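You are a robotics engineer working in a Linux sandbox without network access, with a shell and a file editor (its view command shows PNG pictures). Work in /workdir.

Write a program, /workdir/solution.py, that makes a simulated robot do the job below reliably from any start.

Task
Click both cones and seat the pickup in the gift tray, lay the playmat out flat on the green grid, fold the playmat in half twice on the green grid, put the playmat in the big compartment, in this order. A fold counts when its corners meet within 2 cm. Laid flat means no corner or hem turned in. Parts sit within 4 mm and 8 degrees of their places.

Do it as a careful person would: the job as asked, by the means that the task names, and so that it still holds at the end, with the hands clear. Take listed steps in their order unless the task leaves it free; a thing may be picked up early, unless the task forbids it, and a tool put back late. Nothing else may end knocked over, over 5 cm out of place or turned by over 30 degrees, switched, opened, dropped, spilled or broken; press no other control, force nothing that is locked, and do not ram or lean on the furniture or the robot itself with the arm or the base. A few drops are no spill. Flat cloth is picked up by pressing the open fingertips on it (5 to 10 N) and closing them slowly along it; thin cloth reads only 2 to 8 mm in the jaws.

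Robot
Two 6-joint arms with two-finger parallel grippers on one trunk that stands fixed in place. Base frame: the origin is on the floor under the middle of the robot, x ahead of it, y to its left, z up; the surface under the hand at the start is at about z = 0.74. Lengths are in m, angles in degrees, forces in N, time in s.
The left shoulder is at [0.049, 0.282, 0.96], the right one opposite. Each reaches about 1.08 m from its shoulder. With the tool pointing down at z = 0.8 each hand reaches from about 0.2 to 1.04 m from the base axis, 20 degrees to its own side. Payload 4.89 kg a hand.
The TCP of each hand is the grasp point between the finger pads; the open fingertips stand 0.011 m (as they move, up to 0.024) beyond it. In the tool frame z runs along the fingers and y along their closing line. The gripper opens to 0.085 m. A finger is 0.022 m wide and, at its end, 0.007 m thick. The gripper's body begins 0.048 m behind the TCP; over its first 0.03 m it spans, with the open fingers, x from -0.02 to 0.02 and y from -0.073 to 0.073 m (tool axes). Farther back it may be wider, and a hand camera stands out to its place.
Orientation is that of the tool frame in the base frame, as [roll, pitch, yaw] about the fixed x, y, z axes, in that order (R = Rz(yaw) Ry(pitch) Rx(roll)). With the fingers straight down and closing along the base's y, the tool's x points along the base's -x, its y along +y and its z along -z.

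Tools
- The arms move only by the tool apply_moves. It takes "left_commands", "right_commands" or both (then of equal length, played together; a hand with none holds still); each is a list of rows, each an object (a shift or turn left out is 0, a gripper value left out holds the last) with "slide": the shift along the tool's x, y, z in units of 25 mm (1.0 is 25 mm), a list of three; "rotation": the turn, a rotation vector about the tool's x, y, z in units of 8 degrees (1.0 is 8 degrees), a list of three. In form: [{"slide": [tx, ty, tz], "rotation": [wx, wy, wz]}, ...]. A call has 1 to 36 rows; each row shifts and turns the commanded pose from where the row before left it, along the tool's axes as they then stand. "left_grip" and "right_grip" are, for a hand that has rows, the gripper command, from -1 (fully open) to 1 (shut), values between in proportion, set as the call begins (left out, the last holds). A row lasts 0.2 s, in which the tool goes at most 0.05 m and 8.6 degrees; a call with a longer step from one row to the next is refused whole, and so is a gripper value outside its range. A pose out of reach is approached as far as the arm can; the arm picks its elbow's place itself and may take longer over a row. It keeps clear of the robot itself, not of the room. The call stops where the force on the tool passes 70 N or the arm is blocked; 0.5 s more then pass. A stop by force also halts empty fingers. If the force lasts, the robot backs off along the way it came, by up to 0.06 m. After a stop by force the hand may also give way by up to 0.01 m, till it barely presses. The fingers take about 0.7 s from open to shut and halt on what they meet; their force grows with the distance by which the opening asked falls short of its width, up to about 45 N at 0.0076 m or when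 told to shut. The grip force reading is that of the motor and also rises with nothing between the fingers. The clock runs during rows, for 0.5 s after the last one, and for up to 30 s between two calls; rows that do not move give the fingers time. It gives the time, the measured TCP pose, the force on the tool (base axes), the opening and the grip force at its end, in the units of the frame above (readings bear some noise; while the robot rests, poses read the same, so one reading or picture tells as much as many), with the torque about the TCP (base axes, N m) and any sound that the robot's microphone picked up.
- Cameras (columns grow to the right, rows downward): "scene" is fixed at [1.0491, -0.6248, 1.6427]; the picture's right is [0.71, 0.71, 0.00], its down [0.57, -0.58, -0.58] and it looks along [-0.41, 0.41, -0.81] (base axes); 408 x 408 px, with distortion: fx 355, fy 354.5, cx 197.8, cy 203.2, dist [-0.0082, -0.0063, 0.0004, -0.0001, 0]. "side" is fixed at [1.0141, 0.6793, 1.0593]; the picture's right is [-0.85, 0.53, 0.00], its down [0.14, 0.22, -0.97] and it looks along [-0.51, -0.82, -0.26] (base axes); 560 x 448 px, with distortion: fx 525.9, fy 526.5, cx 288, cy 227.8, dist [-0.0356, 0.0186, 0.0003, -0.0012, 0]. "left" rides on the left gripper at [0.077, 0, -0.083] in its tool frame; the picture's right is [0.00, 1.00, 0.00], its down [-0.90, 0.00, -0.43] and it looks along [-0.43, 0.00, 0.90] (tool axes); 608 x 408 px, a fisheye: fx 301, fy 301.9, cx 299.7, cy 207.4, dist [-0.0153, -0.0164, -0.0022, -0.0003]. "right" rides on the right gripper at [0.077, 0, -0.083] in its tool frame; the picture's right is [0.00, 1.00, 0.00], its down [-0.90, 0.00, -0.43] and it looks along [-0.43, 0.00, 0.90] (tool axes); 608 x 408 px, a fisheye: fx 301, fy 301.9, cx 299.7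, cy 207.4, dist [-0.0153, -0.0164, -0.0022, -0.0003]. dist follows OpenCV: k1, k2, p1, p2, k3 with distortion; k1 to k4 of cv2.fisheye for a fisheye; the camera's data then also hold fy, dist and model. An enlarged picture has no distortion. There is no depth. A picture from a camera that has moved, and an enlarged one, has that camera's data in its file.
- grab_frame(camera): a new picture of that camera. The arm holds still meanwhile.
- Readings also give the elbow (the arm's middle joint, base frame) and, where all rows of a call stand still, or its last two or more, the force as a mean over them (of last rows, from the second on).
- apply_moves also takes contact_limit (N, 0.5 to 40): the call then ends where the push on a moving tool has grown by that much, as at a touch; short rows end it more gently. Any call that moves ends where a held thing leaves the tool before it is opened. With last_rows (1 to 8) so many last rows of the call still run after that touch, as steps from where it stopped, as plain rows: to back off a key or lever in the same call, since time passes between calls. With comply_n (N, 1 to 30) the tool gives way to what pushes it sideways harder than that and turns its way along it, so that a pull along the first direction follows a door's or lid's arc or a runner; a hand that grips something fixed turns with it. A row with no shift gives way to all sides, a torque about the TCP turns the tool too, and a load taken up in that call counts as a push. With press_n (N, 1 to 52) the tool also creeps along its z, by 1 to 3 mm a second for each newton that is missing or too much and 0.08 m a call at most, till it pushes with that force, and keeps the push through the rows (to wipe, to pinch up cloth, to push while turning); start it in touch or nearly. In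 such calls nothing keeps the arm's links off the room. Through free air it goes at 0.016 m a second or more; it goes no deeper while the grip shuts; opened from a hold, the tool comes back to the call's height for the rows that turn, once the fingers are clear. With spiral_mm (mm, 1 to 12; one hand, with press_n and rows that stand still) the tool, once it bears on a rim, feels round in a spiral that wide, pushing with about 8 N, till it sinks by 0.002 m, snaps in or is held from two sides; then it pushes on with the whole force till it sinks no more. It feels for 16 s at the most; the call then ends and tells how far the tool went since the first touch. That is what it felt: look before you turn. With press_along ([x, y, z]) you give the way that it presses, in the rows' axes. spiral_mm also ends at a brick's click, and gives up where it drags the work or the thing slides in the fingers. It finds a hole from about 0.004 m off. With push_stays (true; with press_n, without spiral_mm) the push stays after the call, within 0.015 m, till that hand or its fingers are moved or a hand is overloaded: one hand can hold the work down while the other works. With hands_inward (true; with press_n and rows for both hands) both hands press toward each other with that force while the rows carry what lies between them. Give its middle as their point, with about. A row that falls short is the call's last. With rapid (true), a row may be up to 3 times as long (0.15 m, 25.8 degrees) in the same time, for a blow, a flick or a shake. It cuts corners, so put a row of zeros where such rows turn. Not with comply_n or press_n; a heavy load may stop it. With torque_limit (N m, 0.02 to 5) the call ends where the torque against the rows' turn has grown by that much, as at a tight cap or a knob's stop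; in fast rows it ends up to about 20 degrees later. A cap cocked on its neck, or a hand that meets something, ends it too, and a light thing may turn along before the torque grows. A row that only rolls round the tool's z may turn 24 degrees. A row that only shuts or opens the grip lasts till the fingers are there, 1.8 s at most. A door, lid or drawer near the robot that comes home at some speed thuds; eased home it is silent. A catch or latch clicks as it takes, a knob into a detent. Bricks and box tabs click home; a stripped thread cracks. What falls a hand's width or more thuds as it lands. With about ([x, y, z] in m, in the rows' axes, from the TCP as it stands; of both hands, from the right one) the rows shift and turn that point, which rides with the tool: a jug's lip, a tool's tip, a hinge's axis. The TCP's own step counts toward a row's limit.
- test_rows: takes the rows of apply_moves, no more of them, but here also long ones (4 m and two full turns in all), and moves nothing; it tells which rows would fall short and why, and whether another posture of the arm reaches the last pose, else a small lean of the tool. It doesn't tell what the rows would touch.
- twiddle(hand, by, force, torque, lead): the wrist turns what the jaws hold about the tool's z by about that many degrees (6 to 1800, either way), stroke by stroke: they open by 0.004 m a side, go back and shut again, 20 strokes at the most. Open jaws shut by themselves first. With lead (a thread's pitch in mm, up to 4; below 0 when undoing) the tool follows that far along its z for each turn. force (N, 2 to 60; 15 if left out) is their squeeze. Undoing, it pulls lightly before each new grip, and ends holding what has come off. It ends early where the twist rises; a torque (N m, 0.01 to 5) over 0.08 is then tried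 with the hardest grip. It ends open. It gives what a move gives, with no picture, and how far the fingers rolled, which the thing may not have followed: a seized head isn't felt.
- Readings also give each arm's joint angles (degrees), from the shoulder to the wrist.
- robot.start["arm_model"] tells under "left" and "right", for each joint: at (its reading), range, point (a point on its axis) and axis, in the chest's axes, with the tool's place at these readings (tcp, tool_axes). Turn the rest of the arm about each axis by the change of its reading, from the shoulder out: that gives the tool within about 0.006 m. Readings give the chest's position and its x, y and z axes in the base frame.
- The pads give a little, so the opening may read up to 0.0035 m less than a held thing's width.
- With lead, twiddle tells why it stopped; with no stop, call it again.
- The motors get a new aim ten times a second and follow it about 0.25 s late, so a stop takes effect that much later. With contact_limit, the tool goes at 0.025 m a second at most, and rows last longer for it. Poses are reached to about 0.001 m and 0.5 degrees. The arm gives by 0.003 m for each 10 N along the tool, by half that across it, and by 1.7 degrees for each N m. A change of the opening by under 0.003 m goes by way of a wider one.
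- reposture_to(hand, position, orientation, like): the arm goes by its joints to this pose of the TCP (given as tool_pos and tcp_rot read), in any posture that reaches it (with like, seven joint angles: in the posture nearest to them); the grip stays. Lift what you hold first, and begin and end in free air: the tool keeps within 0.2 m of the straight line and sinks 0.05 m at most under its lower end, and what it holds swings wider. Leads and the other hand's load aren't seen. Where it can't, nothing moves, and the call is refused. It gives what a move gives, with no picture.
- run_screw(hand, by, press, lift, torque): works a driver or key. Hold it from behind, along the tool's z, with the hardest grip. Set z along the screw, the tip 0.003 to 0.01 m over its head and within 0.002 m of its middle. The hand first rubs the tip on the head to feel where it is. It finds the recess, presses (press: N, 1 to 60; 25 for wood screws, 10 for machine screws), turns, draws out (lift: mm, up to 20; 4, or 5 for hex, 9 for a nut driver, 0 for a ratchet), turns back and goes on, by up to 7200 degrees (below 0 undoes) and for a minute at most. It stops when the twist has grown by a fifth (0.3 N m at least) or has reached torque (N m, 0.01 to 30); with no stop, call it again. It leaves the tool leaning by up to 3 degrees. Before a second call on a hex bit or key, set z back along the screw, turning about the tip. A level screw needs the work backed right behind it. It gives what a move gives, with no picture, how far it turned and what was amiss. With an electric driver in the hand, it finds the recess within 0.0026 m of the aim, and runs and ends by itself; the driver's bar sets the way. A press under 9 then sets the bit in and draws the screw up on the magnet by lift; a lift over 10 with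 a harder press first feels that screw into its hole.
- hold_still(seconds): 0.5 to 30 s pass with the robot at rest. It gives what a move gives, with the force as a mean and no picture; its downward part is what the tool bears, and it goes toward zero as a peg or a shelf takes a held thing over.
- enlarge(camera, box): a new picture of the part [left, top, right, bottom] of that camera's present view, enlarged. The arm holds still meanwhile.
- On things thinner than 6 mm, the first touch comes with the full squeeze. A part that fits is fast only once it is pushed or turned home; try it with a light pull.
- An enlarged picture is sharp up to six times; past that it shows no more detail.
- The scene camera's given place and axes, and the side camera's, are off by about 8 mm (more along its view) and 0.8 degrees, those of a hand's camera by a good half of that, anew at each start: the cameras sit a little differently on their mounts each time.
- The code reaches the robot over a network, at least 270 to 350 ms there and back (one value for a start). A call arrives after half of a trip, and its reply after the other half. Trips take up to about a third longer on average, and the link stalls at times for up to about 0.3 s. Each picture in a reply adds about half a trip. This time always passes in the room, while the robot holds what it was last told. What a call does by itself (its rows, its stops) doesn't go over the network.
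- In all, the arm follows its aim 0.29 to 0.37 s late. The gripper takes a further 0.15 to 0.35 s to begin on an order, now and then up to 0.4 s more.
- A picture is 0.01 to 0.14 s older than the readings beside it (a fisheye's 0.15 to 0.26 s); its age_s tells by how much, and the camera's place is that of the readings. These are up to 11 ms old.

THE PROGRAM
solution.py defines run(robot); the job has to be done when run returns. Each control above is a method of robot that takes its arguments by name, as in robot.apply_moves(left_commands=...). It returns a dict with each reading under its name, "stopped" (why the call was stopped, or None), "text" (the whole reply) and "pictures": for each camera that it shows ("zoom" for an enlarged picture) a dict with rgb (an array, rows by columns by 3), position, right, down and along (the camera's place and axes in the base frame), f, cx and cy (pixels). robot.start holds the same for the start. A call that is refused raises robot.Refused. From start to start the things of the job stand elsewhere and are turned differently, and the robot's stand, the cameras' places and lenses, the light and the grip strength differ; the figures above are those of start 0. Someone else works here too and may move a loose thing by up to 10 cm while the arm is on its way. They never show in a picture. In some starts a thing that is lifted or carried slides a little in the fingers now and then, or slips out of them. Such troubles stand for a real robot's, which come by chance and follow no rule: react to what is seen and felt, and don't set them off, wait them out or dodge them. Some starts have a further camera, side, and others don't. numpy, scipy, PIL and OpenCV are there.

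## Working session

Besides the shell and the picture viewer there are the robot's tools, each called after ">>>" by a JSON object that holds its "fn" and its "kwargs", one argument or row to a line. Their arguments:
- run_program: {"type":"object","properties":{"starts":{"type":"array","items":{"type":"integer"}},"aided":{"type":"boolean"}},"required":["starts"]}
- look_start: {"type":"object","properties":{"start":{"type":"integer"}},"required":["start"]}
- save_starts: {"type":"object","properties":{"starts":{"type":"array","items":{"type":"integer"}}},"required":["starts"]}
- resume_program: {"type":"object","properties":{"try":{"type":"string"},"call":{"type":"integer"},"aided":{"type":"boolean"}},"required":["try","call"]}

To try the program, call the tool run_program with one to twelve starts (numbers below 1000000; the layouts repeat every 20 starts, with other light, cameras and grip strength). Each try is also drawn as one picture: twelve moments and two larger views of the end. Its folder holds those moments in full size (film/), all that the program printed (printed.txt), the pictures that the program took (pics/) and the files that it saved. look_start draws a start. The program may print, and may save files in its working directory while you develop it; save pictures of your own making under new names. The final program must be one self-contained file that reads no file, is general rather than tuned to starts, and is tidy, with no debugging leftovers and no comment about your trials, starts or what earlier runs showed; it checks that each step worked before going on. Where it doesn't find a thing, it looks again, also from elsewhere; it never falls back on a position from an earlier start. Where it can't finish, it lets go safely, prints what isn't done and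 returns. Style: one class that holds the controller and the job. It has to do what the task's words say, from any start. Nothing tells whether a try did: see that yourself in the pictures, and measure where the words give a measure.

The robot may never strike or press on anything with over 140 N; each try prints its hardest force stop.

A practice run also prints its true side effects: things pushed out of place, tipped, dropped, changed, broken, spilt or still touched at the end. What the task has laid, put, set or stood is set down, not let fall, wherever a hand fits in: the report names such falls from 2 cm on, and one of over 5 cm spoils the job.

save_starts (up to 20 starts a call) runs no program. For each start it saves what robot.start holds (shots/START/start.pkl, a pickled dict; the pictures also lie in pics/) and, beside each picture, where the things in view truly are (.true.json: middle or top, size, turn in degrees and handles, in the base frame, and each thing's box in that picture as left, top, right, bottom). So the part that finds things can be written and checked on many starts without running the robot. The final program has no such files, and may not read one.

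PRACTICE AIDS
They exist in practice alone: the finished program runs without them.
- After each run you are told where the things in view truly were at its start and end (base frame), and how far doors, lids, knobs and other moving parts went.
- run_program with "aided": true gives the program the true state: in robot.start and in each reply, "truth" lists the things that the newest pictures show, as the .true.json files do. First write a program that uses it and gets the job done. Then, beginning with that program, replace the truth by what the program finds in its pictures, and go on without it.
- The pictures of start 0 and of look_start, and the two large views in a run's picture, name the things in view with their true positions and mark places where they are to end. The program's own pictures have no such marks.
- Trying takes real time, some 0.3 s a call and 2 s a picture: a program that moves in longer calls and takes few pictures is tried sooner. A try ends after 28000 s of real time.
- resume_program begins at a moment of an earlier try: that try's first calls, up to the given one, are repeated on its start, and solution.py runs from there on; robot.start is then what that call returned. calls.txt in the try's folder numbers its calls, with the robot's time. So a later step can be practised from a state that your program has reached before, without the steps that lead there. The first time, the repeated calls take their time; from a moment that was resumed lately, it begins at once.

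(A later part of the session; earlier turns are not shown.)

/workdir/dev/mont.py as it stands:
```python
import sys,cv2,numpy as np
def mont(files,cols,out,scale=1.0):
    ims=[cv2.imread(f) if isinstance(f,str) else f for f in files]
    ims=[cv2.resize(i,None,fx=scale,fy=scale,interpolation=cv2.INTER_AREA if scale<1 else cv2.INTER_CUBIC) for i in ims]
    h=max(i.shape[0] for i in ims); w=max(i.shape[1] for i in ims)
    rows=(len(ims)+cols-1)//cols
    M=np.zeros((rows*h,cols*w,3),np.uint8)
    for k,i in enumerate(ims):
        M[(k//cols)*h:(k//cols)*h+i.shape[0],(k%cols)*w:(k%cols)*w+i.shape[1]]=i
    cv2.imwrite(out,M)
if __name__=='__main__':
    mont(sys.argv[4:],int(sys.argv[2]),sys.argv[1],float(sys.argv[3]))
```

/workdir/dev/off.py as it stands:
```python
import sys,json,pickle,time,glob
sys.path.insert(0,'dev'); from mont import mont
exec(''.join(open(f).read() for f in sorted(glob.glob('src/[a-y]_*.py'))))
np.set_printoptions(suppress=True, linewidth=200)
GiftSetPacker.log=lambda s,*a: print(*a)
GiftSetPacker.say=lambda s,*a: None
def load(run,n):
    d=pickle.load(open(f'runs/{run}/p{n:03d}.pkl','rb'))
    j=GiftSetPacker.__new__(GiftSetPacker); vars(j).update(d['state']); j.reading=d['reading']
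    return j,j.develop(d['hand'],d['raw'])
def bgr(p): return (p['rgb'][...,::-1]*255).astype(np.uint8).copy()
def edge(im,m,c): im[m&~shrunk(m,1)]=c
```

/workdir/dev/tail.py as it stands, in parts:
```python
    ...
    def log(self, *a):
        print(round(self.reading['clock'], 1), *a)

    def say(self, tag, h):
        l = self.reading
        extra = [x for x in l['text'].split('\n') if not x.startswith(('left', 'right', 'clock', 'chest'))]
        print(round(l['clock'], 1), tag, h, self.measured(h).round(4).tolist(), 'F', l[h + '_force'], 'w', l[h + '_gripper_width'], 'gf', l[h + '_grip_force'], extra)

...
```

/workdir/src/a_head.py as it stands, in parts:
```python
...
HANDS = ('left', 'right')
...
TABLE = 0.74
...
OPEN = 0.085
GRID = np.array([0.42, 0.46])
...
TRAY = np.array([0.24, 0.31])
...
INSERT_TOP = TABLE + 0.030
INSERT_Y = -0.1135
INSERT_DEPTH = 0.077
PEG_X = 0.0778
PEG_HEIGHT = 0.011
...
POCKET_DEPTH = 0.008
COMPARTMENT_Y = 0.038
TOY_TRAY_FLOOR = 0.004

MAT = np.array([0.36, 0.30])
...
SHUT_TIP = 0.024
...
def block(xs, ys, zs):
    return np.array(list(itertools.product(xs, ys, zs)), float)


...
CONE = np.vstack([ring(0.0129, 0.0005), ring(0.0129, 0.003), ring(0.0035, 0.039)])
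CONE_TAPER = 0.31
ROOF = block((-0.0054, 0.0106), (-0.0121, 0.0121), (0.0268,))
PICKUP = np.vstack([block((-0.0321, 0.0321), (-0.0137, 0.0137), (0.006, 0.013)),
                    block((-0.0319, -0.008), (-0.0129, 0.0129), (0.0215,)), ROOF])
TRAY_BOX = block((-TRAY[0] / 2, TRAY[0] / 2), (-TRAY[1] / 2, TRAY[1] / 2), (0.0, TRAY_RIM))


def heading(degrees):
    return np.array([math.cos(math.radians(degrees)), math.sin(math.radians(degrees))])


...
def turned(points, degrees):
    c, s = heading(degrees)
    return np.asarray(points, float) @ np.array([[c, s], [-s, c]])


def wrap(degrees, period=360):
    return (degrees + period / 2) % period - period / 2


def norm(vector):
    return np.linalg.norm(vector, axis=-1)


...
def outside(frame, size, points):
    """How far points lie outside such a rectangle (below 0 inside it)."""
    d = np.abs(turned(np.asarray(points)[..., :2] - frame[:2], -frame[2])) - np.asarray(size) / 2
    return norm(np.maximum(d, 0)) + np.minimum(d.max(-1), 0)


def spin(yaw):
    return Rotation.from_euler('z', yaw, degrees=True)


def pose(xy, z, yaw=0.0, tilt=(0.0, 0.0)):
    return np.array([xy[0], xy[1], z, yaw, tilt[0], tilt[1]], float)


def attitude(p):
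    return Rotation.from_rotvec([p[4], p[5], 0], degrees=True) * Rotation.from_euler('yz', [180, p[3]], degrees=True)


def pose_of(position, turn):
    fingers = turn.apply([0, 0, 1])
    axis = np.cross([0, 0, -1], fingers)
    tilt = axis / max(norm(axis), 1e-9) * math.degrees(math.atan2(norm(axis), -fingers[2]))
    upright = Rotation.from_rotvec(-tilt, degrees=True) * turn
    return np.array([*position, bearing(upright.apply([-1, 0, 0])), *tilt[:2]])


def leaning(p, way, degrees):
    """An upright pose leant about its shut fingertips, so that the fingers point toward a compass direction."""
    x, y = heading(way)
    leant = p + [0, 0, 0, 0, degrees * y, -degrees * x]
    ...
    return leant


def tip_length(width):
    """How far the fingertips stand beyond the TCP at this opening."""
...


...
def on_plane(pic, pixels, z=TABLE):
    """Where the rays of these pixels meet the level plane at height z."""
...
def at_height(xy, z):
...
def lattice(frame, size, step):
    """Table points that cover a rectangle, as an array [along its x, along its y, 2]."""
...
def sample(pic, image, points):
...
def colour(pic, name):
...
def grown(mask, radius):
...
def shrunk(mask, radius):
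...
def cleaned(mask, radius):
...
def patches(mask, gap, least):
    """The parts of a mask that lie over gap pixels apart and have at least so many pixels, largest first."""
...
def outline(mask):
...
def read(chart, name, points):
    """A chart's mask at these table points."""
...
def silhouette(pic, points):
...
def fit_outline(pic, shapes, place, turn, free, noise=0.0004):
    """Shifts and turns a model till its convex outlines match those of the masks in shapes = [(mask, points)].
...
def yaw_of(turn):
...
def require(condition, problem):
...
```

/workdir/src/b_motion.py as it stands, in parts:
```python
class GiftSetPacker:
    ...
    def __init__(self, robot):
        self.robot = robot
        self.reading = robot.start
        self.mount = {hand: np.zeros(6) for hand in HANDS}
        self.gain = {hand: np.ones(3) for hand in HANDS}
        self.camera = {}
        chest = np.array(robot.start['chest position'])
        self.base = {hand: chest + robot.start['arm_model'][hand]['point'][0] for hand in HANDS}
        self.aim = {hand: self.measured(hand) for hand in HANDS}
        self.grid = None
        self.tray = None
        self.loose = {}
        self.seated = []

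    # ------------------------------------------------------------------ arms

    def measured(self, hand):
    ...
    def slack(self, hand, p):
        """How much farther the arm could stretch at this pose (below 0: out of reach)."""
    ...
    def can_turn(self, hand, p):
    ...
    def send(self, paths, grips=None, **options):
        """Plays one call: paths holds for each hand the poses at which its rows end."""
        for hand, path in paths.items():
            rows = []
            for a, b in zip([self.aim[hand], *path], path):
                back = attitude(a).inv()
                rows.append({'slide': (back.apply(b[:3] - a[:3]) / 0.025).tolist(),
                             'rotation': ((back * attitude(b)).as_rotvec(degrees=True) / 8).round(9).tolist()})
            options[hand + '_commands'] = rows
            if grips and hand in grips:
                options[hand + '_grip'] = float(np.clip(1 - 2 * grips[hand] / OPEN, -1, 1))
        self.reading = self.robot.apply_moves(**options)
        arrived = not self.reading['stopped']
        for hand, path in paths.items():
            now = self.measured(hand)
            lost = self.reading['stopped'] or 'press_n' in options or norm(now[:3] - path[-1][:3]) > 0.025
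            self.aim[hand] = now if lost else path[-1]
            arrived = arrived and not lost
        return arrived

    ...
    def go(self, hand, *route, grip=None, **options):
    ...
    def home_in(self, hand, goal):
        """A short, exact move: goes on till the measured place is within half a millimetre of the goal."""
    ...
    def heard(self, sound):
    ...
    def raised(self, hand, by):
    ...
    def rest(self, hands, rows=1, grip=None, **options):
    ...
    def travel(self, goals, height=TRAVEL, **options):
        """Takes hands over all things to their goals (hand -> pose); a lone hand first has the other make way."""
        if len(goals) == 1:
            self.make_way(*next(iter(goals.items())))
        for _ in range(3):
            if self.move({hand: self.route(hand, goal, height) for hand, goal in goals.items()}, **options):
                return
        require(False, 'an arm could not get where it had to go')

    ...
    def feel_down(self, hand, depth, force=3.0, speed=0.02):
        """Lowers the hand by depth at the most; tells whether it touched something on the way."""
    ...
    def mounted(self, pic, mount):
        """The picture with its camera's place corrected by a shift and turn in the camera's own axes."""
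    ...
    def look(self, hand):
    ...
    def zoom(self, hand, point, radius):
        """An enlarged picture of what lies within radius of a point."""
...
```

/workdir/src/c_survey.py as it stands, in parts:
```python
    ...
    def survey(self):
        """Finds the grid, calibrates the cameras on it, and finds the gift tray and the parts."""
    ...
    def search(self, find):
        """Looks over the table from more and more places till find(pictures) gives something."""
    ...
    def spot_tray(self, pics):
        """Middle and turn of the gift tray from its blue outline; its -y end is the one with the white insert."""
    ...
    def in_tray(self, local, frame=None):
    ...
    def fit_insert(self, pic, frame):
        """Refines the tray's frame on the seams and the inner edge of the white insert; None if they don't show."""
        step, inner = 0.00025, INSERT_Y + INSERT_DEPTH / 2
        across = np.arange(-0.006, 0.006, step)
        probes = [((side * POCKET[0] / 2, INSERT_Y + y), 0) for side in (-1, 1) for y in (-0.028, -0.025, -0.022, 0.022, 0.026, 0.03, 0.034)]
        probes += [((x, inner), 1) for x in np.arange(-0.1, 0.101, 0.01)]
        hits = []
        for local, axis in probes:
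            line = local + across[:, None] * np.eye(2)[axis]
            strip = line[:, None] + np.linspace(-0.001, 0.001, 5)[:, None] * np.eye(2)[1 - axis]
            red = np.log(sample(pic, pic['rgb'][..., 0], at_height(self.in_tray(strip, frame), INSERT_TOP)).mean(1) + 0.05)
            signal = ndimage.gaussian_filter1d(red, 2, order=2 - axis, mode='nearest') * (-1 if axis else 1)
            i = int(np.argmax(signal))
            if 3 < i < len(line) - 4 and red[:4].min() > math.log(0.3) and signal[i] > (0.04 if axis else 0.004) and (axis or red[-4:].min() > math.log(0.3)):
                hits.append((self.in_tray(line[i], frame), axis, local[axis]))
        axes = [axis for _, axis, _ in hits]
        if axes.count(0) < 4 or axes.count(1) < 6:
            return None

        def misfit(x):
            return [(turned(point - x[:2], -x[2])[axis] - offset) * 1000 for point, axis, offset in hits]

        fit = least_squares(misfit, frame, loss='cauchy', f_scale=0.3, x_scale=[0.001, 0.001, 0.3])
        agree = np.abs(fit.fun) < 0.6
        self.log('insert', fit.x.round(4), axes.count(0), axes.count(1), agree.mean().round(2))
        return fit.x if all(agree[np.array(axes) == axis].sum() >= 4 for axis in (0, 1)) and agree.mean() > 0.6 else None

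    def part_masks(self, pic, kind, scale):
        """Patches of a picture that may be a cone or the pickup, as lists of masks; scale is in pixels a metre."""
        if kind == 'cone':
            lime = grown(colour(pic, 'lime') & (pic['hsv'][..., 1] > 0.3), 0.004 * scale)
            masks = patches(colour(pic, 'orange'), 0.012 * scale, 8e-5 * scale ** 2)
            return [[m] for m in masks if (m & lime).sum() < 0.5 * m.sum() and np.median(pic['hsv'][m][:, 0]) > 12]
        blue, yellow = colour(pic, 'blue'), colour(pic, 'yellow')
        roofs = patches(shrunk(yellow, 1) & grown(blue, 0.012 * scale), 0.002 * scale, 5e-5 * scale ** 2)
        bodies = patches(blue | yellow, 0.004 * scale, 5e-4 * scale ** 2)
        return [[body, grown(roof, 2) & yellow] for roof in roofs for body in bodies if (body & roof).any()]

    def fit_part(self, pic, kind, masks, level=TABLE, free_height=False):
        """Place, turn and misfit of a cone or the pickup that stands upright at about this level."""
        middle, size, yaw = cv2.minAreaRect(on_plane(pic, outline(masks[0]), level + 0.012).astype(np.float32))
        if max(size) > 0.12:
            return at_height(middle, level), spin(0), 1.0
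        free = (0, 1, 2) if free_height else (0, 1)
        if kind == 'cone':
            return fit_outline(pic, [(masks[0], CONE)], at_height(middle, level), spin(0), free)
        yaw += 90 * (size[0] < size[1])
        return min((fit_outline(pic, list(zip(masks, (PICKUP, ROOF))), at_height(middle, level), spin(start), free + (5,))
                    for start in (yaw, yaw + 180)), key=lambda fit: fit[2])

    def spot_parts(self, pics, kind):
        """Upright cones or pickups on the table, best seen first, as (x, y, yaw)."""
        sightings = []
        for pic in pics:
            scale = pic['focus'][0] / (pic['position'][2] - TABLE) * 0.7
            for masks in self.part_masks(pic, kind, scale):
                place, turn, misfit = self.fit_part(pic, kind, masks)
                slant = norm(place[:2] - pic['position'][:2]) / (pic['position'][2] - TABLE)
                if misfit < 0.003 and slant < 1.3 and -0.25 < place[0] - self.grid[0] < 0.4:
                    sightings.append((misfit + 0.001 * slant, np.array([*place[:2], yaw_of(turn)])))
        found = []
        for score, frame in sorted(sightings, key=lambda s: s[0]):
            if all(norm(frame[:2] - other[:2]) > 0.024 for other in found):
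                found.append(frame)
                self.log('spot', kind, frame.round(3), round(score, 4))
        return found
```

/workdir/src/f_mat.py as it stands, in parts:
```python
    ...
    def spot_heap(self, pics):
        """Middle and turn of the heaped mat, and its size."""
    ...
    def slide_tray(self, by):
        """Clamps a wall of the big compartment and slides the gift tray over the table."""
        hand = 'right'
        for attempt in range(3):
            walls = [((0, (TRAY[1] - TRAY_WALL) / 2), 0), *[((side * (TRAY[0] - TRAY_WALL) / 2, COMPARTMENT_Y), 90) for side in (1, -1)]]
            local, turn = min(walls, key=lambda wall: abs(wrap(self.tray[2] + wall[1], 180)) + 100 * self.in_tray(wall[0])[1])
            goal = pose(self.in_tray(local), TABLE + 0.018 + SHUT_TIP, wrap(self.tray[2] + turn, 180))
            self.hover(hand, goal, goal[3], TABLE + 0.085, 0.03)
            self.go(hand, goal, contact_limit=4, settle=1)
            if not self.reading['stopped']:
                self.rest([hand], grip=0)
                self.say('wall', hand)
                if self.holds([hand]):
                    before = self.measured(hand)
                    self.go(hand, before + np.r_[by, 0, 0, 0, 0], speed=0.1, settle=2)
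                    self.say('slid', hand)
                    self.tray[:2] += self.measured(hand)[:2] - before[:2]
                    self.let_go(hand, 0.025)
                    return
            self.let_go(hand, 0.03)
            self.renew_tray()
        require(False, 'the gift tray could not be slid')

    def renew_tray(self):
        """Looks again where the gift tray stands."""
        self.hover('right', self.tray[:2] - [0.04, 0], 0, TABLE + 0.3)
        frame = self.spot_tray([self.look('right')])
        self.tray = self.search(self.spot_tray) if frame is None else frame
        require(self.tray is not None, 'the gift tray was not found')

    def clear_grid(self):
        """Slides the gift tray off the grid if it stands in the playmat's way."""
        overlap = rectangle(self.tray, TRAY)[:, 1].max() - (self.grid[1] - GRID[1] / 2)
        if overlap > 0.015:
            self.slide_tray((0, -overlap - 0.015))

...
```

```bash
cd /workdir; cp -r src src_bak_033; python3 - <<'E'
import re
p='src/a_head.py'; s=open(p).read()
s=s.replace("TOY_TRAY_FLOOR = 0.004\n","TRAY_FLOOR = 0.004\n")
s=s.replace('''TRAY_BOX = block(''','''SHAPE = {'cone': CONE, 'pickup': PICKUP}
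TRAY_BOX = block(''')
s=s.replace('''def heading(degrees):''','''def toppled(points, turn, tip):
    """A model turned about the vertical, tipped toward its +x and laid on the ground with its middle over the origin."""
    points = Rotation.from_euler('zy', [turn, tip], degrees=True).apply(points)
    return points - [*(points.min(0) + points.max(0))[:2] / 2, points[:, 2].min()]


FALLEN = {'cone': [toppled(CONE, 0, 104.6)],
          'pickup': [toppled(PICKUP, *way) for way in ((90, 90), (-90, 90), (90, 180), (0, 90), (180, 90))]}


def heading(degrees):''')
open(p,'w').write(s)

p='src/b_motion.py'; s=open(p).read()
s=s.replace('''        self.seated = []
''','''        self.seated = []
        self.room = None
''')
s=s.replace('''        arrived = not self.reading['stopped']
''','''        arrived = not self.reading['stopped']
        self.slipped = not arrived and 'left the tool' in self.reading['stopped']
        if self.slipped:
            self.log('SLIP', self.reading['stopped'])
            self.reading = dict(self.robot.hold_still(seconds=0.8), stopped=self.reading['stopped'])
''')
s=s.replace('''        self.grid = None
''','''        self.slipped = False
        self.grid = None
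''')
s=s.replace('''height) for hand, goal in goals.items()}, **options):
                return
''','''height) for hand, goal in goals.items()}, **options) or self.slipped:
                return
''')
open(p,'w').write(s)

p='src/c_survey.py'; s=open(p).read()
s=s.replace('''        hits = []
        for local, axis in probes:
''','''        behind = turned(pic['position'][:2] - frame[:2], -frame[2])[1] > inner
        hits = []
        for local, axis in probes:
            level = TABLE + TRAY_FLOOR if axis and behind else INSERT_TOP
''')
s=s.replace("at_height(self.in_tray(strip, frame), INSERT_TOP)).mean(1)","at_height(self.in_tray(strip, frame), level)).mean(1)")
a=s.index("        blue, yellow = colour(pic, 'blue')"); b=s.index("    def fit_part")
s=s[:a]+'''        blue, yellow = colour(pic, 'blue'), colour(pic, 'yellow')
        roofs = patches(shrunk(yellow, 1) & grown(blue, 0.012 * scale), 0.002 * scale, 5e-5 * scale ** 2)
        bodies = [body for body in patches(blue | yellow, 0.004 * scale, 4e-4 * scale ** 2) if (body & blue).any()]
        return [[body, *[grown(roof, 2) & yellow for roof in roofs if (body & roof).any()][:1]] for body in bodies]

'''+s[b:]
s=s.replace("        if max(size) > 0.12:\n","        if max(size) > 0.12 or (kind == 'pickup' and len(masks) < 2):\n")
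a=s.index("    def spot_parts")
s=s[:a]+'''    def fit_fallen(self, pic, kind, mask, level=TABLE):
        """Place, turn (its top points along x), misfit and model of a cone or the pickup that has fallen over."""
        middle, size, yaw = cv2.minAreaRect(on_plane(pic, outline(mask), level + 0.012).astype(np.float32))
        if not 0.02 < max(size) < 0.12:
            return at_height(middle, level), spin(0), 1.0, None
        yaw += 90 * ((size[0] < size[1]) == (kind == 'cone'))
        return min(((*fit_outline(pic, [(mask, model)], at_height(middle, level), spin(yaw + flip), (0, 1, 5)), model)
                    for model in FALLEN[kind] for flip in (0, 180)), key=lambda fit: fit[2])

    def spot_parts(self, pics, kind):
        """Where loose cones or pickups stand or lie, best seen first."""
        sightings = []
        for pic in pics:
            scale = pic['focus'][0] / (pic['position'][2] - TABLE) * 0.7
            for masks in self.part_masks(pic, kind, scale):
                place, _, misfit = self.fit_part(pic, kind, masks)
                if misfit > 0.003:
                    place, _, misfit, _ = self.fit_fallen(pic, kind, masks[0])
                    misfit += 0.001
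                slant = norm(place[:2] - pic['position'][:2]) / (pic['position'][2] - TABLE)
                packed = any(norm(on_plane(pic, outline(masks[0]), INSERT_TOP + 0.01).mean(0) - self.slot(x)) < 0.025 for x in self.seated)
                if misfit < 0.003 and slant < 1.3 and -0.25 < place[0] - self.grid[0] < 0.4 and not packed:
                    sightings.append((misfit + 0.001 * slant, place[:2]))
        found = []
        for score, place in sorted(sightings, key=lambda s: s[0]):
            if all(norm(place - other) > 0.024 for other in found):
                found.append(place)
                self.log('spot', kind, place.round(3), round(score, 4))
        return found
'''
open(p,'w').write(s)
E
cat > src/d_parts.py <<'E'

    # ------------------------------------------------------- cones and pickup

    def hover(self, hand, xy, yaw=0.0, z=TABLE + 0.12, grip=OPEN):
        self.travel({hand: pose(xy, z, yaw)}, settle=2, grips={hand: grip})

    def reaches(self, hand, xy):
        return self.slack(hand, pose(xy, TABLE + 0.16)) > 0.004

    def free_grid(self, pics):
        """Points on the grid and how far each is from whatever stands on it, or from its edge."""
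        step = 0.004
        points = lattice(self.grid, GRID + 4 * step, step)
        bare = np.any([sample(pic, colour(pic, 'teal'), at_height(points, TABLE)) > 0.5 for pic in pics], 0)
        bare = ndimage.binary_closing(bare) & (outside(self.grid, GRID, points) < 0)
        return points, ndimage.distance_transform_edt(bare) * step

    def free_spot(self):
        """A bare place on the grid that both hands reach."""
        points, room = self.room
        points, room = points[::4, ::4].reshape(-1, 2), room[::4, ::4].ravel()
        room = np.minimum(room, outside(self.tray, TRAY, points))
        usable = [k for k in np.argsort(-room) if all(self.reaches(hand, points[k] + [0.02, 0]) for hand in HANDS)]
        require(usable and room[usable[0]] > 0.04, 'there is no free place to set a part down')
        return points[usable[0]]

    def floor_under(self, pic, mask):
        """The height on which a loose part rests: the insert's top, the floor of the gift tray or of the black toy tray, or the table."""
        place = on_plane(pic, outline(mask), INSERT_TOP + 0.01).mean(0)
        if outside(np.r_[self.slot(0), self.tray[2]], (TRAY[0], INSERT_DEPTH), place) < 0:
            return INSERT_TOP
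        around = grown(mask, 28) & ~grown(mask, 14) & ~pic['hidden']
        black = (pic['hsv'][..., 2] < 0.45) & ~colour(pic, 'teal')
        return TABLE + TRAY_FLOOR * bool(outside(self.tray, TRAY, place) < 0 or (black & around).sum() > 0.6 * around.sum())

    def see_part(self, hand, kind, near, level=None):
        """The part closest to near, or None: its place and turn, its model if it has fallen over, and the enlarged picture."""
        pic = self.zoom(hand, at_height(near, (level or TABLE) + 0.01), 0.06)
        scale = pic['focus'][0] / (pic['position'][2] - (level or TABLE))
        found = []
        for masks in self.part_masks(pic, kind, scale)[:3]:
            floor = level or self.floor_under(pic, masks[0])
            place, turn, misfit = self.fit_part(pic, kind, masks, floor, free_height=True)
            self.log('see', kind, place.round(4), round(yaw_of(turn), 1), round(misfit, 5), floor)
            if misfit < 0.0008 and abs(floor + 0.0005 - place[2]) < (0.004 if level else 0.007):
                found.append((*self.fit_part(pic, kind, masks, floor)[:2], None, pic))
            elif level is None:
                place, turn, misfit, model = self.fit_fallen(pic, kind, masks[0], floor)
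                self.log('fallen', kind, place.round(4), round(yaw_of(turn), 1), round(misfit, 5), [model is m for m in FALLEN[kind]])
                if misfit < 0.0015:
                    found.append((place, turn, model, pic))
        found = [fit for fit in found if level or all(norm(fit[0][:2] - self.slot(x)) > 0.01 for x in self.seated)]
        return min(found, key=lambda fit: norm(fit[0][:2] - near[:2]), default=None)

    def cone_yaw(self, pic, place):
        """The turn of the hand that keeps its fingers best clear of what stands round a cone."""
        hue, saturation, value = np.moveaxis(pic['hsv'], -1, 0)
        taken = ~colour(pic, 'teal') & ((saturation > 0.3) | (value < 0.55 * np.percentile(value, 90)))
        taken &= ~grown(silhouette(pic, place + CONE), 8) & ~pic['hidden']

        def cost(yaw):
            fingers = [lattice(np.r_[place[:2] + turned((0, y), yaw), yaw], (0.034, 0.03), 0.002) for y in (-0.03, 0.03)]
            return sample(pic, taken, at_height(np.vstack(fingers), place[2] + 0.02)).mean() + abs(yaw) / 2000

        return min(range(-90, 91, 15), key=cost)

    def pickup_yaw(self, hand, place, turn):
        """The hand's turn for taking the pickup, so that the wrist can bring it to the pocket: bonnet to the tray's -x if possible."""
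        options = []
        for flip, reverse in itertools.product((0, 180), (180, 0)):
            take, put = wrap(yaw_of(turn) + flip), wrap(self.tray[2] + reverse + flip)
            fits = self.can_turn(hand, pose(place, 0, take)) and self.can_turn(hand, pose(self.slot(0), 0, put))
            options.append((not fits, reverse == 0, abs(take) + abs(put), take))
        return min(options)[3]

    def approach(self, hand, kind, near):
        """Brings the open hand over a loose part; gives its place and turn, its model if it has fallen, and the yaw to take it at."""
        yaw = 0
        for _ in range(4):
            self.hover(hand, near, yaw, TABLE + 0.12 + 0.03 * (outside(self.tray, TRAY, near) < 0))
            seen = self.see_part(hand, kind, near)
            if seen is None or not self.reaches(hand, seen[0]):
                return None
            place, turn, fallen, pic = seen
            if fallen is not None:
                wanted = wrap(yaw_of(turn), 180)
            else:
                wanted = self.cone_yaw(pic, place) if kind == 'cone' else self.pickup_yaw(hand, place, turn)
            if norm(place[:2] - near[:2]) < 0.012 and abs(wanted - yaw) < 35:
                break
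            near, yaw = place, wanted
        return place, turn, fallen, wanted

    def backed(self, p, by):
        """A pose drawn back along its fingers."""
        return p - np.r_[attitude(p).apply([0, 0, by]), 0, 0, 0]

    def clasp(self, hand, goal, opening, widths):
        """Moves the open fingers round a part and shuts them; tells whether they hold something within this range of widths."""
        self.go(hand, self.backed(goal, 0.035), grip=opening, speed=0.15, settle=2)
        self.go(hand, goal, contact_limit=5, settle=1)
        if not self.reading['stopped']:
            self.rest([hand], grip=0)
            self.say('grasp', hand)
            if widths[0] < self.width(hand) < widths[1]:
                return True
        self.let_go(hand, opening)
        return False

    def let_go(self, hand, opening):
        self.rest([hand], grip=opening)
        self.go(hand, self.backed(self.aim[hand], 0.07), speed=0.15)

    def set_down(self, hand, xy, yaw, opening=0.05):
        """Stands whatever the hand holds on the table."""
        self.travel({hand: pose(xy, TABLE + 0.062, yaw)}, TABLE + 0.125, settle=1)
        self.feel_down(hand, 0.034)
        self.let_go(hand, opening)

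    def grasp(self, hand, kind, place, turn, yaw):
        """Takes an upright part; gives how it sits in the jaws (place and turn in the tool frame, opening), or None."""
        width, opening, depth = (0.014, 0.04, 0.013) if kind == 'cone' else (0.029, 0.05, 0.011)
        if not self.clasp(hand, pose(place, place[2] + depth + tip_length(width), yaw), opening, (width - 0.004, width + 0.004)):
            return None
        now = self.measured(hand)
        back = attitude(now).inv()
        held = back.apply(place - now[:3]), back * (turn if kind == 'pickup' else spin(yaw)), self.width(hand)
        self.go(hand, self.raised(hand, 0.05), speed=0.12, settle=1)
        return self.see_held(hand, kind, held)

    def stand_up(self, hand, kind, place, turn, model, yaw):
        """Moves a fallen part to a free place, takes it there with a leaning hand, and leans the other way so that it comes upright."""
        def take(place, model, yaw, lean):
            width = np.ptp(model[:, 1])
            goal = leaning(pose(place, place[2] + SHUT_TIP + (0.0105 if lean else 0.004), yaw), yaw + 180, lean)
            return self.clasp(hand, self.backed(goal, tip_length(width) - SHUT_TIP), min(width + 0.02, OPEN), (0.25 * width, width + 0.004))

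        def swing(way):
            return [leaning(pose(spot, TABLE + SHUT_TIP + height, way), way + 180, lean) for height, lean in ((0.09, 45), (0.04, 45), (0.04, -40))]

        spot, opening = self.free_spot(), min(np.ptp(model[:, 1]) + 0.02, OPEN)
        ways = [way for way in range(-120, 121, 30) if self.margin([{hand: p} for p in swing(way)]) > 0.01]
        require(ways, f'the {kind} has fallen over and cannot be stood up')
        way = max(ways, key=lambda way: min(outside(self.tray, TRAY, spot + 0.08 * heading(way)), 0.08) - abs(abs(way) - 90) / 3000)
        if not take(place, model, yaw, 0):
            return spot
        self.set_down(hand, spot, wrap(yaw + way - yaw_of(turn)), opening)
        seen = self.approach(hand, kind, spot)
        if seen and seen[2] is not None:
            way += wrap(yaw_of(seen[1]) - way)
            self.travel({hand: swing(way)[0]}, settle=1)
            if take(seen[0], seen[2], way, 45):
                self.go(hand, *swing(way)[1:], speed=0.08)
                self.feel_down(hand, 0.035, force=2)
                self.say('righted', hand)
                self.let_go(hand, opening)
        return spot

    def see_held(self, hand, kind, held):
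        """How the part now sits in the jaws; None if it is gone or sits badly."""
        if self.width(hand) < 0.005:
            return None
        now = self.measured(hand)
        tool = attitude(now)
        place, turn = now[:3] + tool.apply(held[0]), tool * held[1]
        if kind == 'cone':
            place += turn.apply([0, 0, (self.width(hand) - held[2]) / CONE_TAPER])
        pic = self.zoom(hand, place + [0, 0, 0.012], 0.035 if kind == 'cone' else 0.05)
        if kind == 'cone':
            shapes = [(colour(pic, 'shaded orange'), CONE)]
        else:
            shapes = [(colour(pic, 'blue') | colour(pic, 'yellow'), PICKUP), (colour(pic, 'yellow'), ROOF)]
        fits = []
        for free in ((0, 1, 4), (0, 1, 2, 4)):
            fit = place, turn
            for margin in (50, 14):
                near = grown(silhouette(pic, fit[0] + fit[1].apply(SHAPE[kind])), margin) & ~shrunk(pic['hidden'], 3)
                cut = [(grown(shrunk(mask & near, 2), 2), model) for mask, model in shapes]
                if min(mask.sum() for mask, _ in cut) < 300:
                    return None
                fit = fit_outline(pic, cut, *fit[:2], free, 0.0002)
            fits.append(fit)
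        place, turn, misfit = fits[int(fits[1][2] < fits[0][2] - 0.0002)]
        self.log('held', held[0].round(4), [(tool.inv().apply(f[0] - now[:3]).round(4), round(f[2], 5)) for f in fits], turn.as_euler('zyx', degrees=True).round(1))
        if misfit > 0.0008 or turn.apply([0, 0, 1])[2] < math.cos(math.radians(25)):
            return None
        return tool.inv().apply(place - now[:3]), tool.inv() * turn, self.width(hand)

    def holding_at(self, held, xy, z, yaw):
        """The hand pose that brings the held part to this place and turn; a lean of a few degrees is left as it is."""
        goal = pose_of(np.zeros(3), spin(yaw) * held[1].inv())
        if norm(goal[4:]) < 3:
            goal[4:] = 0
        goal[:3] = at_height(xy, z) - attitude(goal).apply(held[0])
        return goal

    def slot(self, x):
        return self.in_tray((x, INSERT_Y))

    def see_insert(self, hand):
        """Renews the tray's frame from the insert's seams; tells whether they showed."""
        frame = self.fit_insert(self.zoom(hand, at_height(self.slot(0), INSERT_TOP), 0.12), self.tray)
        if frame is not None:
            self.tray = frame
        return frame is not None

    def see_peg(self, hand, x):
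        """Shifts the tray's frame onto a peg, a dark spot on the white insert; tells whether it showed."""
        step = 0.0002
        points = at_height(lattice(np.r_[self.slot(x), 0], (0.036, 0.036), step), INSERT_TOP + PEG_HEIGHT / 2)
        pic = self.zoom(hand, points.mean((0, 1)), 0.03)
        clear = sample(pic, pic['hidden'] | grown(colour(pic, 'shaded orange') | colour(pic, 'blue'), 3), points) == 0
        value = sample(pic, pic['hsv'][..., 2], points)
        if clear.mean() < 0.4:
            return False
        dark, white = np.percentile(value[clear], [1.5, 50])
        for peg in patches(cleaned(clear & (value < (dark + white) / 2), 3), 1, 5e-5 / step ** 2):
            size = cv2.minAreaRect(points[peg][:, :2].astype(np.float32))[1]
            self.log('peg', (points[peg].mean(0)[:2] - self.slot(x)).round(4), np.round(size, 4), round(dark / white, 2))
            if dark < 0.75 * white and 0.006 < min(size) < 0.012 and max(size) < 0.017 and not (peg & ~shrunk(np.pad(clear[1:-1, 1:-1], 1), 2)).any():
                self.tray[:2] += points[peg].mean(0)[:2] - self.slot(x)
                return True
        return False

    def line_up(self, hand, kind, held, x, yaw, height):
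        """Brings the held part to this height over its slot, by sight of both; gives how it is held, or None."""
        for attempt in range(5):
            over = self.holding_at(held, self.slot(x), INSERT_TOP + 0.045, yaw())
            ahead = (0.01 if kind == 'cone' else 0) + 0.04 * (attempt in (2, 3))
            self.travel({hand: over + np.r_[ahead * heading(over[3]), 0, 0, 0, 0]}, TABLE + 0.125, settle=2)
            if self.width(hand) < 0.005:
                return None
            before = self.slot(x)
            if not (self.see_peg(hand, x) if kind == 'cone' else self.see_insert(hand)):
                self.renew_tray(hand)
            elif norm(self.slot(x) - before) < 0.015:
                break
        else:
            return None
        self.go(hand, self.holding_at(held, self.slot(x), INSERT_TOP + height + 0.012, yaw()), speed=0.1, settle=2)
        held = self.see_held(hand, kind, held)
        if held is not None:
            self.home_in(hand, self.holding_at(held, self.slot(x), INSERT_TOP + height, yaw()))
        return held

    def renew_tray(self, hand):
        """Looks again, from higher up, where the gift tray stands."""
        for back in (0.0, 0.1):
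            view = pose(self.tray[:2] + (0.04 - back, 0), TABLE + 0.27)
            while self.slack(hand, view) < 0.01:
                view[:2] += 0.02 * (self.base[hand][:2] - view[:2])
            self.travel({hand: view}, settle=1)
            frame = self.spot_tray([self.look(hand)])
            if frame is not None:
                self.tray = frame
                return

    def sunk(self, hand, held):
        """How far the held part's foot is below the top of the insert."""
        now = self.measured(hand)
        return INSERT_TOP - now[2] - attitude(now).apply(held[0])[2]

    def click_cone(self, hand, held, x):
        """Pushes the held cone onto its peg; tells whether it clicked."""
        yaw = float(np.clip(yaw_of(attitude(self.aim[hand]) * held[1]), -20, 20))
        for _ in range(3):
            held = self.line_up(hand, 'cone', held, x, lambda: yaw, PEG_HEIGHT + 0.003)
            if held is None:
                return False
            self.feel_down(hand, PEG_HEIGHT + 0.007, force=6, speed=0.012)
            self.say('touch %.4f' % self.sunk(hand, held), hand)
            if not self.heard('snap') and self.sunk(hand, held) < -0.005:
                self.rest([hand], 3, press_n=12, spiral_mm=4)
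                self.say('spiral %.4f' % self.sunk(hand, held), hand)
            for force in (16, 28):
                if not self.heard('snap') and self.sunk(hand, held) > -0.004:
                    self.rest([hand], 3, press_n=force)
                    self.say('press %.4f' % self.sunk(hand, held), hand)
            if self.heard('snap') or self.is_fast(hand):
                self.let_go(hand, 0.04)
                return True
            self.go(hand, self.raised(hand, 0.03), speed=0.06)
        return False

    def is_fast(self, hand):
        """Tries with a light pull whether the held part is fixed."""
        self.go(hand, self.raised(hand, 0.012), speed=0.006, settle=2)
        return self.reading[hand + '_force'][2] < -2.5

    def seat_pickup(self, hand, held):
        """Lowers the held pickup into its pocket; tells whether it went in."""
        reverse = min((180, 0), key=lambda r: (not self.can_turn(hand, self.holding_at(held, self.slot(0), 0, self.tray[2] + r)), -r))
        for attempt in range(3):
            held = self.line_up(hand, 'pickup', held, 0, lambda: self.tray[2] + reverse, 0.003)
            if held is None:
                return False
            self.feel_down(hand, POCKET_DEPTH + 0.006, force=3, speed=0.012)
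            self.say('touch %.4f' % self.sunk(hand, held), hand)
            if attempt and self.sunk(hand, held) < POCKET_DEPTH / 2:
                self.rest([hand], 3, press_n=6, spiral_mm=4)
                self.say('spiral %.4f' % self.sunk(hand, held), hand)
            if self.sunk(hand, held) > POCKET_DEPTH / 2:
                self.let_go(hand, 0.045)
                return True
            self.go(hand, self.raised(hand, 0.03), speed=0.06)
        return False

    def is_seated(self, hand, kind, x):
        """Looks whether a part sits in its slot."""
        level = INSERT_TOP - (POCKET_DEPTH if kind == 'pickup' else 0)
        self.hover(hand, self.slot(x), self.aim[hand][3], TABLE + 0.15)
        self.see_insert(hand)
        seen = self.see_part(hand, kind, self.slot(x), level)
        if seen is None:
            return False
        askew = abs(wrap(yaw_of(seen[1]) - self.tray[2], 180)) if kind == 'pickup' else 0
        self.log('seated', kind, (seen[0][:2] - self.slot(x)).round(4), round(askew, 1))
        return norm(seen[0][:2] - self.slot(x)) < (0.007 if kind == 'cone' else 0.004) and askew < 7

    def next_part(self, kind):
        """Where the next loose part of this kind is; looks round for it if that isn't known."""
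        def loose(pics):
            self.room = self.free_grid(pics)
            return self.spot_parts(pics, kind) or None

        if not self.loose[kind]:
            self.loose[kind] = self.search(loose)
        require(self.loose[kind], f'the {kind} was not found')
        return self.loose[kind].pop(0)

    def pack_part(self, kind, x):
        """Gets a cone or the pickup into the slot at x along the insert."""
        for _ in range(14):
            near = self.next_part(kind)
            able = [hand for hand in HANDS[::-1] if self.reaches(hand, near)]
            if not able:
                continue
            hand = max(able, key=lambda h: min(self.slack(h, pose(p, TABLE + 0.16)) for p in (near, self.slot(x))))
            seen = self.approach(hand, kind, near)
            if seen is None:
                continue
            place, turn, fallen, yaw = seen
            if fallen is not None:
                self.loose[kind].insert(0, self.stand_up(hand, kind, *seen))
                continue
            held = self.grasp(hand, kind, place, turn, yaw)
            if held and self.reaches(hand, self.slot(x)) and (self.click_cone(hand, held, x) if kind == 'cone' else self.seat_pickup(hand, held)):
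                if self.is_seated(hand, kind, x):
                    self.seated.append(x)
                    return
                self.loose[kind].insert(0, self.slot(x))
            elif 0.005 < self.width(hand) < 0.035:
                spot = self.free_spot()
                self.set_down(hand, spot, 0)
                self.loose[kind].insert(0, spot)
            else:
                self.loose[kind] = []
        require(False, f'the {kind} could not be put in its place')

    def pack_parts(self):
        pics = self.survey()
        self.room = self.free_grid(pics)
        self.tray = self.spot_tray(pics)
        if self.tray is None:
            self.tray = self.search(self.spot_tray)
        require(self.tray is not None, 'the gift tray was not found')
        self.loose = {kind: self.spot_parts(pics, kind) for kind in ('cone', 'pickup')}
        for kind, x in (('cone', -PEG_X), ('cone', PEG_X), ('pickup', 0)):
            self.pack_part(kind, x)
E
python3 - <<'E'
p='/workdir/src/f_mat.py'; s=open(p).read()
a=s.index("    def renew_tray"); b=s.index("    def clear_grid")
s=s[:a]+s[b:]
s=s.replace("self.renew_tray()","self.renew_tray(hand)")
open(p,'w').write(s)
E
cat > dev/t16.py <<'E'
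exec(open('dev/off.py').read())
for run,n,held in [('1',33,[0,0.0005,0.0362]),('1',35,[0.0008,0.0006,0.0362]),('1',28,[0.0003,0,0.0365]),('11',24,[0,0,0.0364])]:
    j,p=load('030_start'+run,n); j.zoom=lambda *a:p; h=p['hand']
    t=attitude(j.measured(h))
    for k in (0,180):
        j.see_held(h,'pickup',(np.array(held),t.inv()*spin(j.measured(h)[3]+k),0.029))
j,p=load('030_start1',44); j.zoom=lambda *a:p; j.seated=[]
t0=time.time(); r=j.see_part('right','pickup',np.array([0.7,-0.17])); print(time.time()-t0)
for run,n,x in [('1',13,-1),('14',21,1),('5',27,1),('6',13,-1),('3',13,-1)]:
    j,p=load('030_start'+run,n); j.zoom=lambda *a:p; print(j.see_peg(p['hand'],x*PEG_X))
for n in (16,23,27,31):
    j,p=load('030_start5',n); j.fit_insert(p,j.tray)
E
python3 dev/t16.py
```

```text
held [0.     0.0005 0.0362] [(array([-0.0032,  0.0008,  0.0362]), np.float64(0.00083)), (array([-0.0052,  0.0008,  0.0386]), np.float64(0.00073))] [ 54.8 -10.   13.8]
held [0.     0.0005 0.0362] [(array([0.0008, 0.0006, 0.0362]), np.float64(0.00034)), (array([0.0001, 0.0005, 0.0369]), np.float64(0.0003))] [-126.4    0.1   -0.1]
held [0.0008 0.0006 0.0362] [(array([-0.0021,  0.0006,  0.0362]), np.float64(0.00144)), (array([-0.0078,  0.0012,  0.0422]), np.float64(0.00077))] [-161.4   21.1   -6.9]
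held [0.0008 0.0006 0.0362] [(array([0.0023, 0.0015, 0.0362]), np.float64(0.00106)), (array([-0.003 ,  0.0011,  0.0409]), np.float64(0.00044))] [17.3  1.1 -0.4]
held [0.0003 0.     0.0365] [(array([-0.0036,  0.0011,  0.0365]), np.float64(0.00089)), (array([-0.0053,  0.0008,  0.0386]), np.float64(0.00066))] [ 62.5 -10.1  18.7]
held [0.0003 0.     0.0365] [(array([0.0003, 0.0006, 0.0365]), np.float64(0.00028)), (array([0.0001, 0.0006, 0.0367]), np.float64(0.00027))] [-119.2    0.    -0. ]
held [0.     0.     0.0364] [(array([0.0488, 0.0022, 0.0376]), np.float64(0.0019)), (array([0.0004, 0.0005, 0.1195]), np.float64(0.00019))] [133.6   0.    0. ]
held [0.     0.     0.0364] [(array([0.0481, 0.0027, 0.0411]), np.float64(0.00196)), (array([0.0056, 0.0007, 0.1158]), np.float64(0.00061))] [-47.8 -12.1 -13. ]
see pickup [ 0.7079 -0.1796  0.74  ] 0.0 1.0 0.74
fallen pickup [ 0.7136 -0.1837  0.74  ] -84.3 0.00111 [True, False, False, False, False]
0.1417677402496338
peg [-0.002   0.0017] [0.0106 0.0127] 0.54
True
peg [-0.0015 -0.0018] [0.0134 0.0114] 0.48
True
peg [-0.0001 -0.0002] [0.012  0.0144] 0.59
True
peg [-0.0027  0.0034] [0.0132 0.0106] 0.47
True
peg [-0.0005  0.0014] [0.0112 0.0126] 0.51
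True
insert [ 0.5321 -0.2511 42.3882] 8 21 0.97
insert [ 0.5325 -0.2499 42.2403] 14 21 1.0
insert [ 0.5452 -0.2547 41.2892] 14 21 0.97
insert [ 0.5395 -0.2535 41.582 ] 14 21 0.97
```

```bash
cd /workdir; sed -i 's/0.006 < min(size) < 0.012 and max(size) < 0.017/0.007 < min(size) < 0.014 and max(size) < 0.018/' src/d_parts.py
sed -i 's/if misfit > 0.0008 or turn.apply/if misfit > 0.0008 or norm(place - now[:3]) > 0.06 or turn.apply/' src/d_parts.py
ls -d runs/03[1-9]*; ls runs/031*/x_* runs/032*/x_*; python3 dev/mont.py /tmp/m.png 4 0.55 $(ls runs/031_start*/x_*.png | head -8)
```

```text
runs/031_start2
runs/032_start8
runs/031_start2/x_01_scan.png
runs/031_start2/x_02_scan.png
runs/031_start2/x_03_hang.png
runs/031_start2/x_04_laid.png
runs/031_start2/x_05_opened.png
runs/031_start2/x_06_scan.png
runs/032_start8/x_01_scan.png
runs/032_start8/x_02_hang.png
runs/032_start8/x_03_laid.png
runs/032_start8/x_04_opened.png
runs/032_start8/x_05_scan.png
```

View /tmp/m.png

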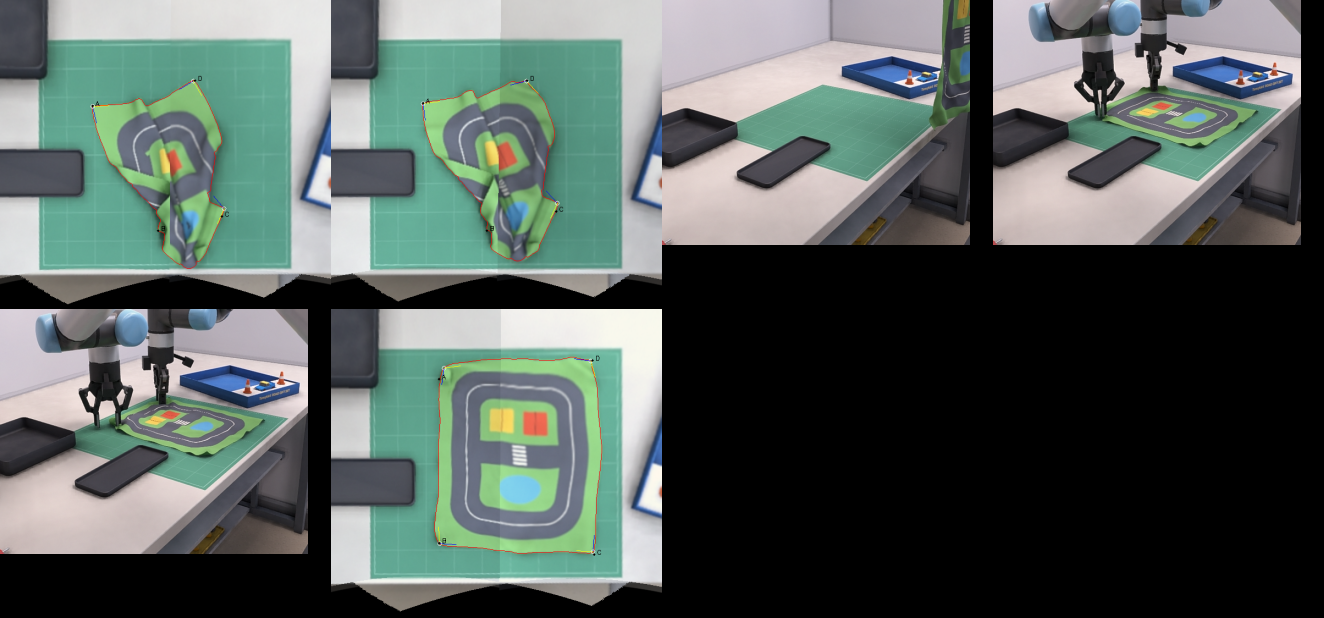

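```bash
cd /workdir; cat > dev/t17.py <<'E'
exec(open('dev/off.py').read())
def tr(s):
    d=json.load(open(f'shots/{s}/pics/000_scene.true.json'))
    return {t['name']:t for t in (d if isinstance(d,list) else d.get('things',d))}
for s in range(20):
    t=tr(s); m=t['mat tray']; g=t['gift tray']; toy=t.get('toy tray',{})
    line=f"{s} mat tray {m['centre'][:2]} {m['yaw']} gift {g['centre'][:2]} {g['yaw']} toy {toy.get('centre',[0,0])[:2]} {toy.get('yaw')}"
    if glob.glob(f'runs/030_start{s}'):
        pics=[]
        for n in range(3,11):
            j,p=load(f'030_start{s}',n); pics.append(p)
        j,_=load(f'030_start{s}',11); pics=[j.mounted(p,j.mount[p['hand']]) for p in pics]
        line+=f' grid {j.grid[:2].round(2)}'
        for k,p in enumerate(pics):
            r=j.spot_heap([p])
            if r: line+=f"\n      {k} {(turned(r[0][:2]-m['centre'][:2],-m['yaw'])*1000).round()} {wrap(r[0][2]-m['yaw'],90):.0f} {r[1].round(3)}"
    print(line)
E
python3 dev/t17.py; grep -h "heap \[" runs/030_start*/printed.txt
```

```text
0 mat tray [0.841, 0.243] -101.0 gift [0.636, -0.456] -161.0 toy [0.559, 0.29] -81.0
1 mat tray [0.842, 0.223] -106.0 gift [0.74, -0.462] -163.0 toy [0.662, 0.254] -88.0 grid [ 0.7  -0.09]
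      4 [3. 8.] 0 [0.184 0.186]
2 mat tray [0.831, 0.218] -91.0 gift [0.625, -0.431] -109.0 toy [0.565, 0.162] -90.0 grid [ 0.6  -0.09]
      4 [ 2. 12.] 1 [0.186 0.186]
3 mat tray [0.832, 0.339] -85.0 gift [0.718, -0.3] 165.0 toy [0.642, 0.395] -89.0 grid [0.7  0.01]
      0 [5. 7.] 1 [0.186 0.189]
      4 [ 2. 10.] -1 [0.189 0.186]
4 mat tray [0.779, 0.33] -90.0 gift [0.599, -0.481] -149.0 toy [0.507, 0.379] -70.0
5 mat tray [0.744, 0.288] -125.0 gift [0.533, -0.251] 43.0 toy [0.496, 0.355] -84.0 grid [0.55 0.01]
      2 [2. 4.] 0 [0.18  0.186]
      4 [1. 9.] -0 [0.18  0.187]
6 mat tray [0.856, 0.275] -96.0 gift [0.682, -0.251] -31.0 toy [0.601, 0.331] -78.0 grid [ 0.65 -0.04]
      0 [ 1. 10.] -0 [0.183 0.189]
      4 [ 2. 11.] 1 [0.185 0.187]
7 mat tray [0.863, 0.145] -110.0 gift [0.651, -0.385] 20.0 toy [0.64, 0.241] -86.0
8 mat tray [0.818, 0.237] -83.0 gift [0.597, -0.211] -105.0 toy [0.593, 0.247] -90.0 grid [ 0.6  -0.09]
      0 [4. 6.] 1 [0.186 0.192]
      4 [ 2. 12.] 1 [0.187 0.19 ]
9 mat tray [0.779, 0.263] -61.0 gift [0.599, -0.516] -143.0 toy [0.524, 0.281] -99.0 grid [ 0.55 -0.04]
10 mat tray [0.862, 0.279] -74.0 gift [0.651, -0.315] -24.0 toy [0.604, 0.321] -70.0
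11 mat tray [0.921, 0.226] -109.0 gift [0.643, -0.152] 164.0 toy [0.683, 0.326] -85.0 grid [ 0.7  -0.04]
      2 [3. 8.] -0 [0.181 0.188]
      4 [ 3. 10.] 1 [0.185 0.186]
12 mat tray [0.706, 0.32] -99.0 gift [0.577, -0.056] -171.0 toy [0.522, 0.356] -96.0 grid [0.55 0.01]
      1 [0. 2.] 0 [0.162 0.184]
      4 [1. 9.] -0 [0.182 0.189]
13 mat tray [0.748, 0.148] -99.0 gift [0.679, -0.476] -108.0 toy [0.544, 0.163] -87.0
14 mat tray [0.913, 0.327] -79.0 gift [0.649, -0.231] 6.0 toy [0.636, 0.254] -79.0 grid [0.7  0.01]
      0 [3. 9.] 1 [0.188 0.193]
      4 [ 3. 10.] 1 [0.188 0.193]
15 mat tray [0.794, 0.363] -74.0 gift [0.613, -0.143] 7.0 toy [0.61, 0.4] -90.0 grid [0.65 0.06]
      4 [ 3. 10.] -1 [0.189 0.191]
16 mat tray [0.886, 0.288] -73.0 gift [0.657, -0.196] -171.0 toy [0.628, 0.345] -81.0
17 mat tray [0.851, 0.226] -75.0 gift [0.789, -0.392] -103.0 toy [0.67, 0.307] -91.0 grid [ 0.7  -0.04]
      1 [-0.  8.] 0 [0.185 0.168]
      2 [6. 5.] 0 [0.188 0.191]
      4 [5. 8.] 0 [0.186 0.196]
18 mat tray [0.717, 0.19] -76.0 gift [0.571, -0.51] -77.0 toy [0.498, 0.282] -74.0
19 mat tray [0.887, 0.208] -116.0 gift [0.73, -0.484] -173.0 toy [0.673, 0.295] -80.0
149.4 heap [ 0.705  0.313 -6.072] [0.193 0.18 ]
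151.8 heap [ 0.704  0.313 -4.865] [0.194 0.179]
194.5 heap [ 0.916  0.321 12.995] [0.185 0.192]
196.8 heap [ 0.915  0.32  14.036] [0.182 0.194]
155.5 heap [ 0.797  0.357 18.435] [0.18  0.195]
158.0 heap [ 0.797  0.358 18.435] [0.181 0.194]
143.0 heap [ 0.853  0.219 17.103] [0.18  0.196]
145.6 heap [ 0.854  0.218 17.103] [0.183 0.197]
149.7 heap [0.834 0.213 0.   ] [0.192 0.186]
152.1 heap [0.832 0.213 0.   ] [0.192 0.183]
140.6 heap [0.836 0.337 1.219] [0.19  0.179]
143.1 heap [0.834 0.332 8.973] [0.18  0.197]
147.0 heap [0.822 0.232 8.13 ] [0.187 0.19 ]
149.3 heap [0.821 0.231 8.531] [0.184 0.193]
127.5 heap [ 0.786  0.258 29.745] [0.187 0.195]
129.8 heap [ 0.783  0.256 32.735] [0.18  0.199]
```

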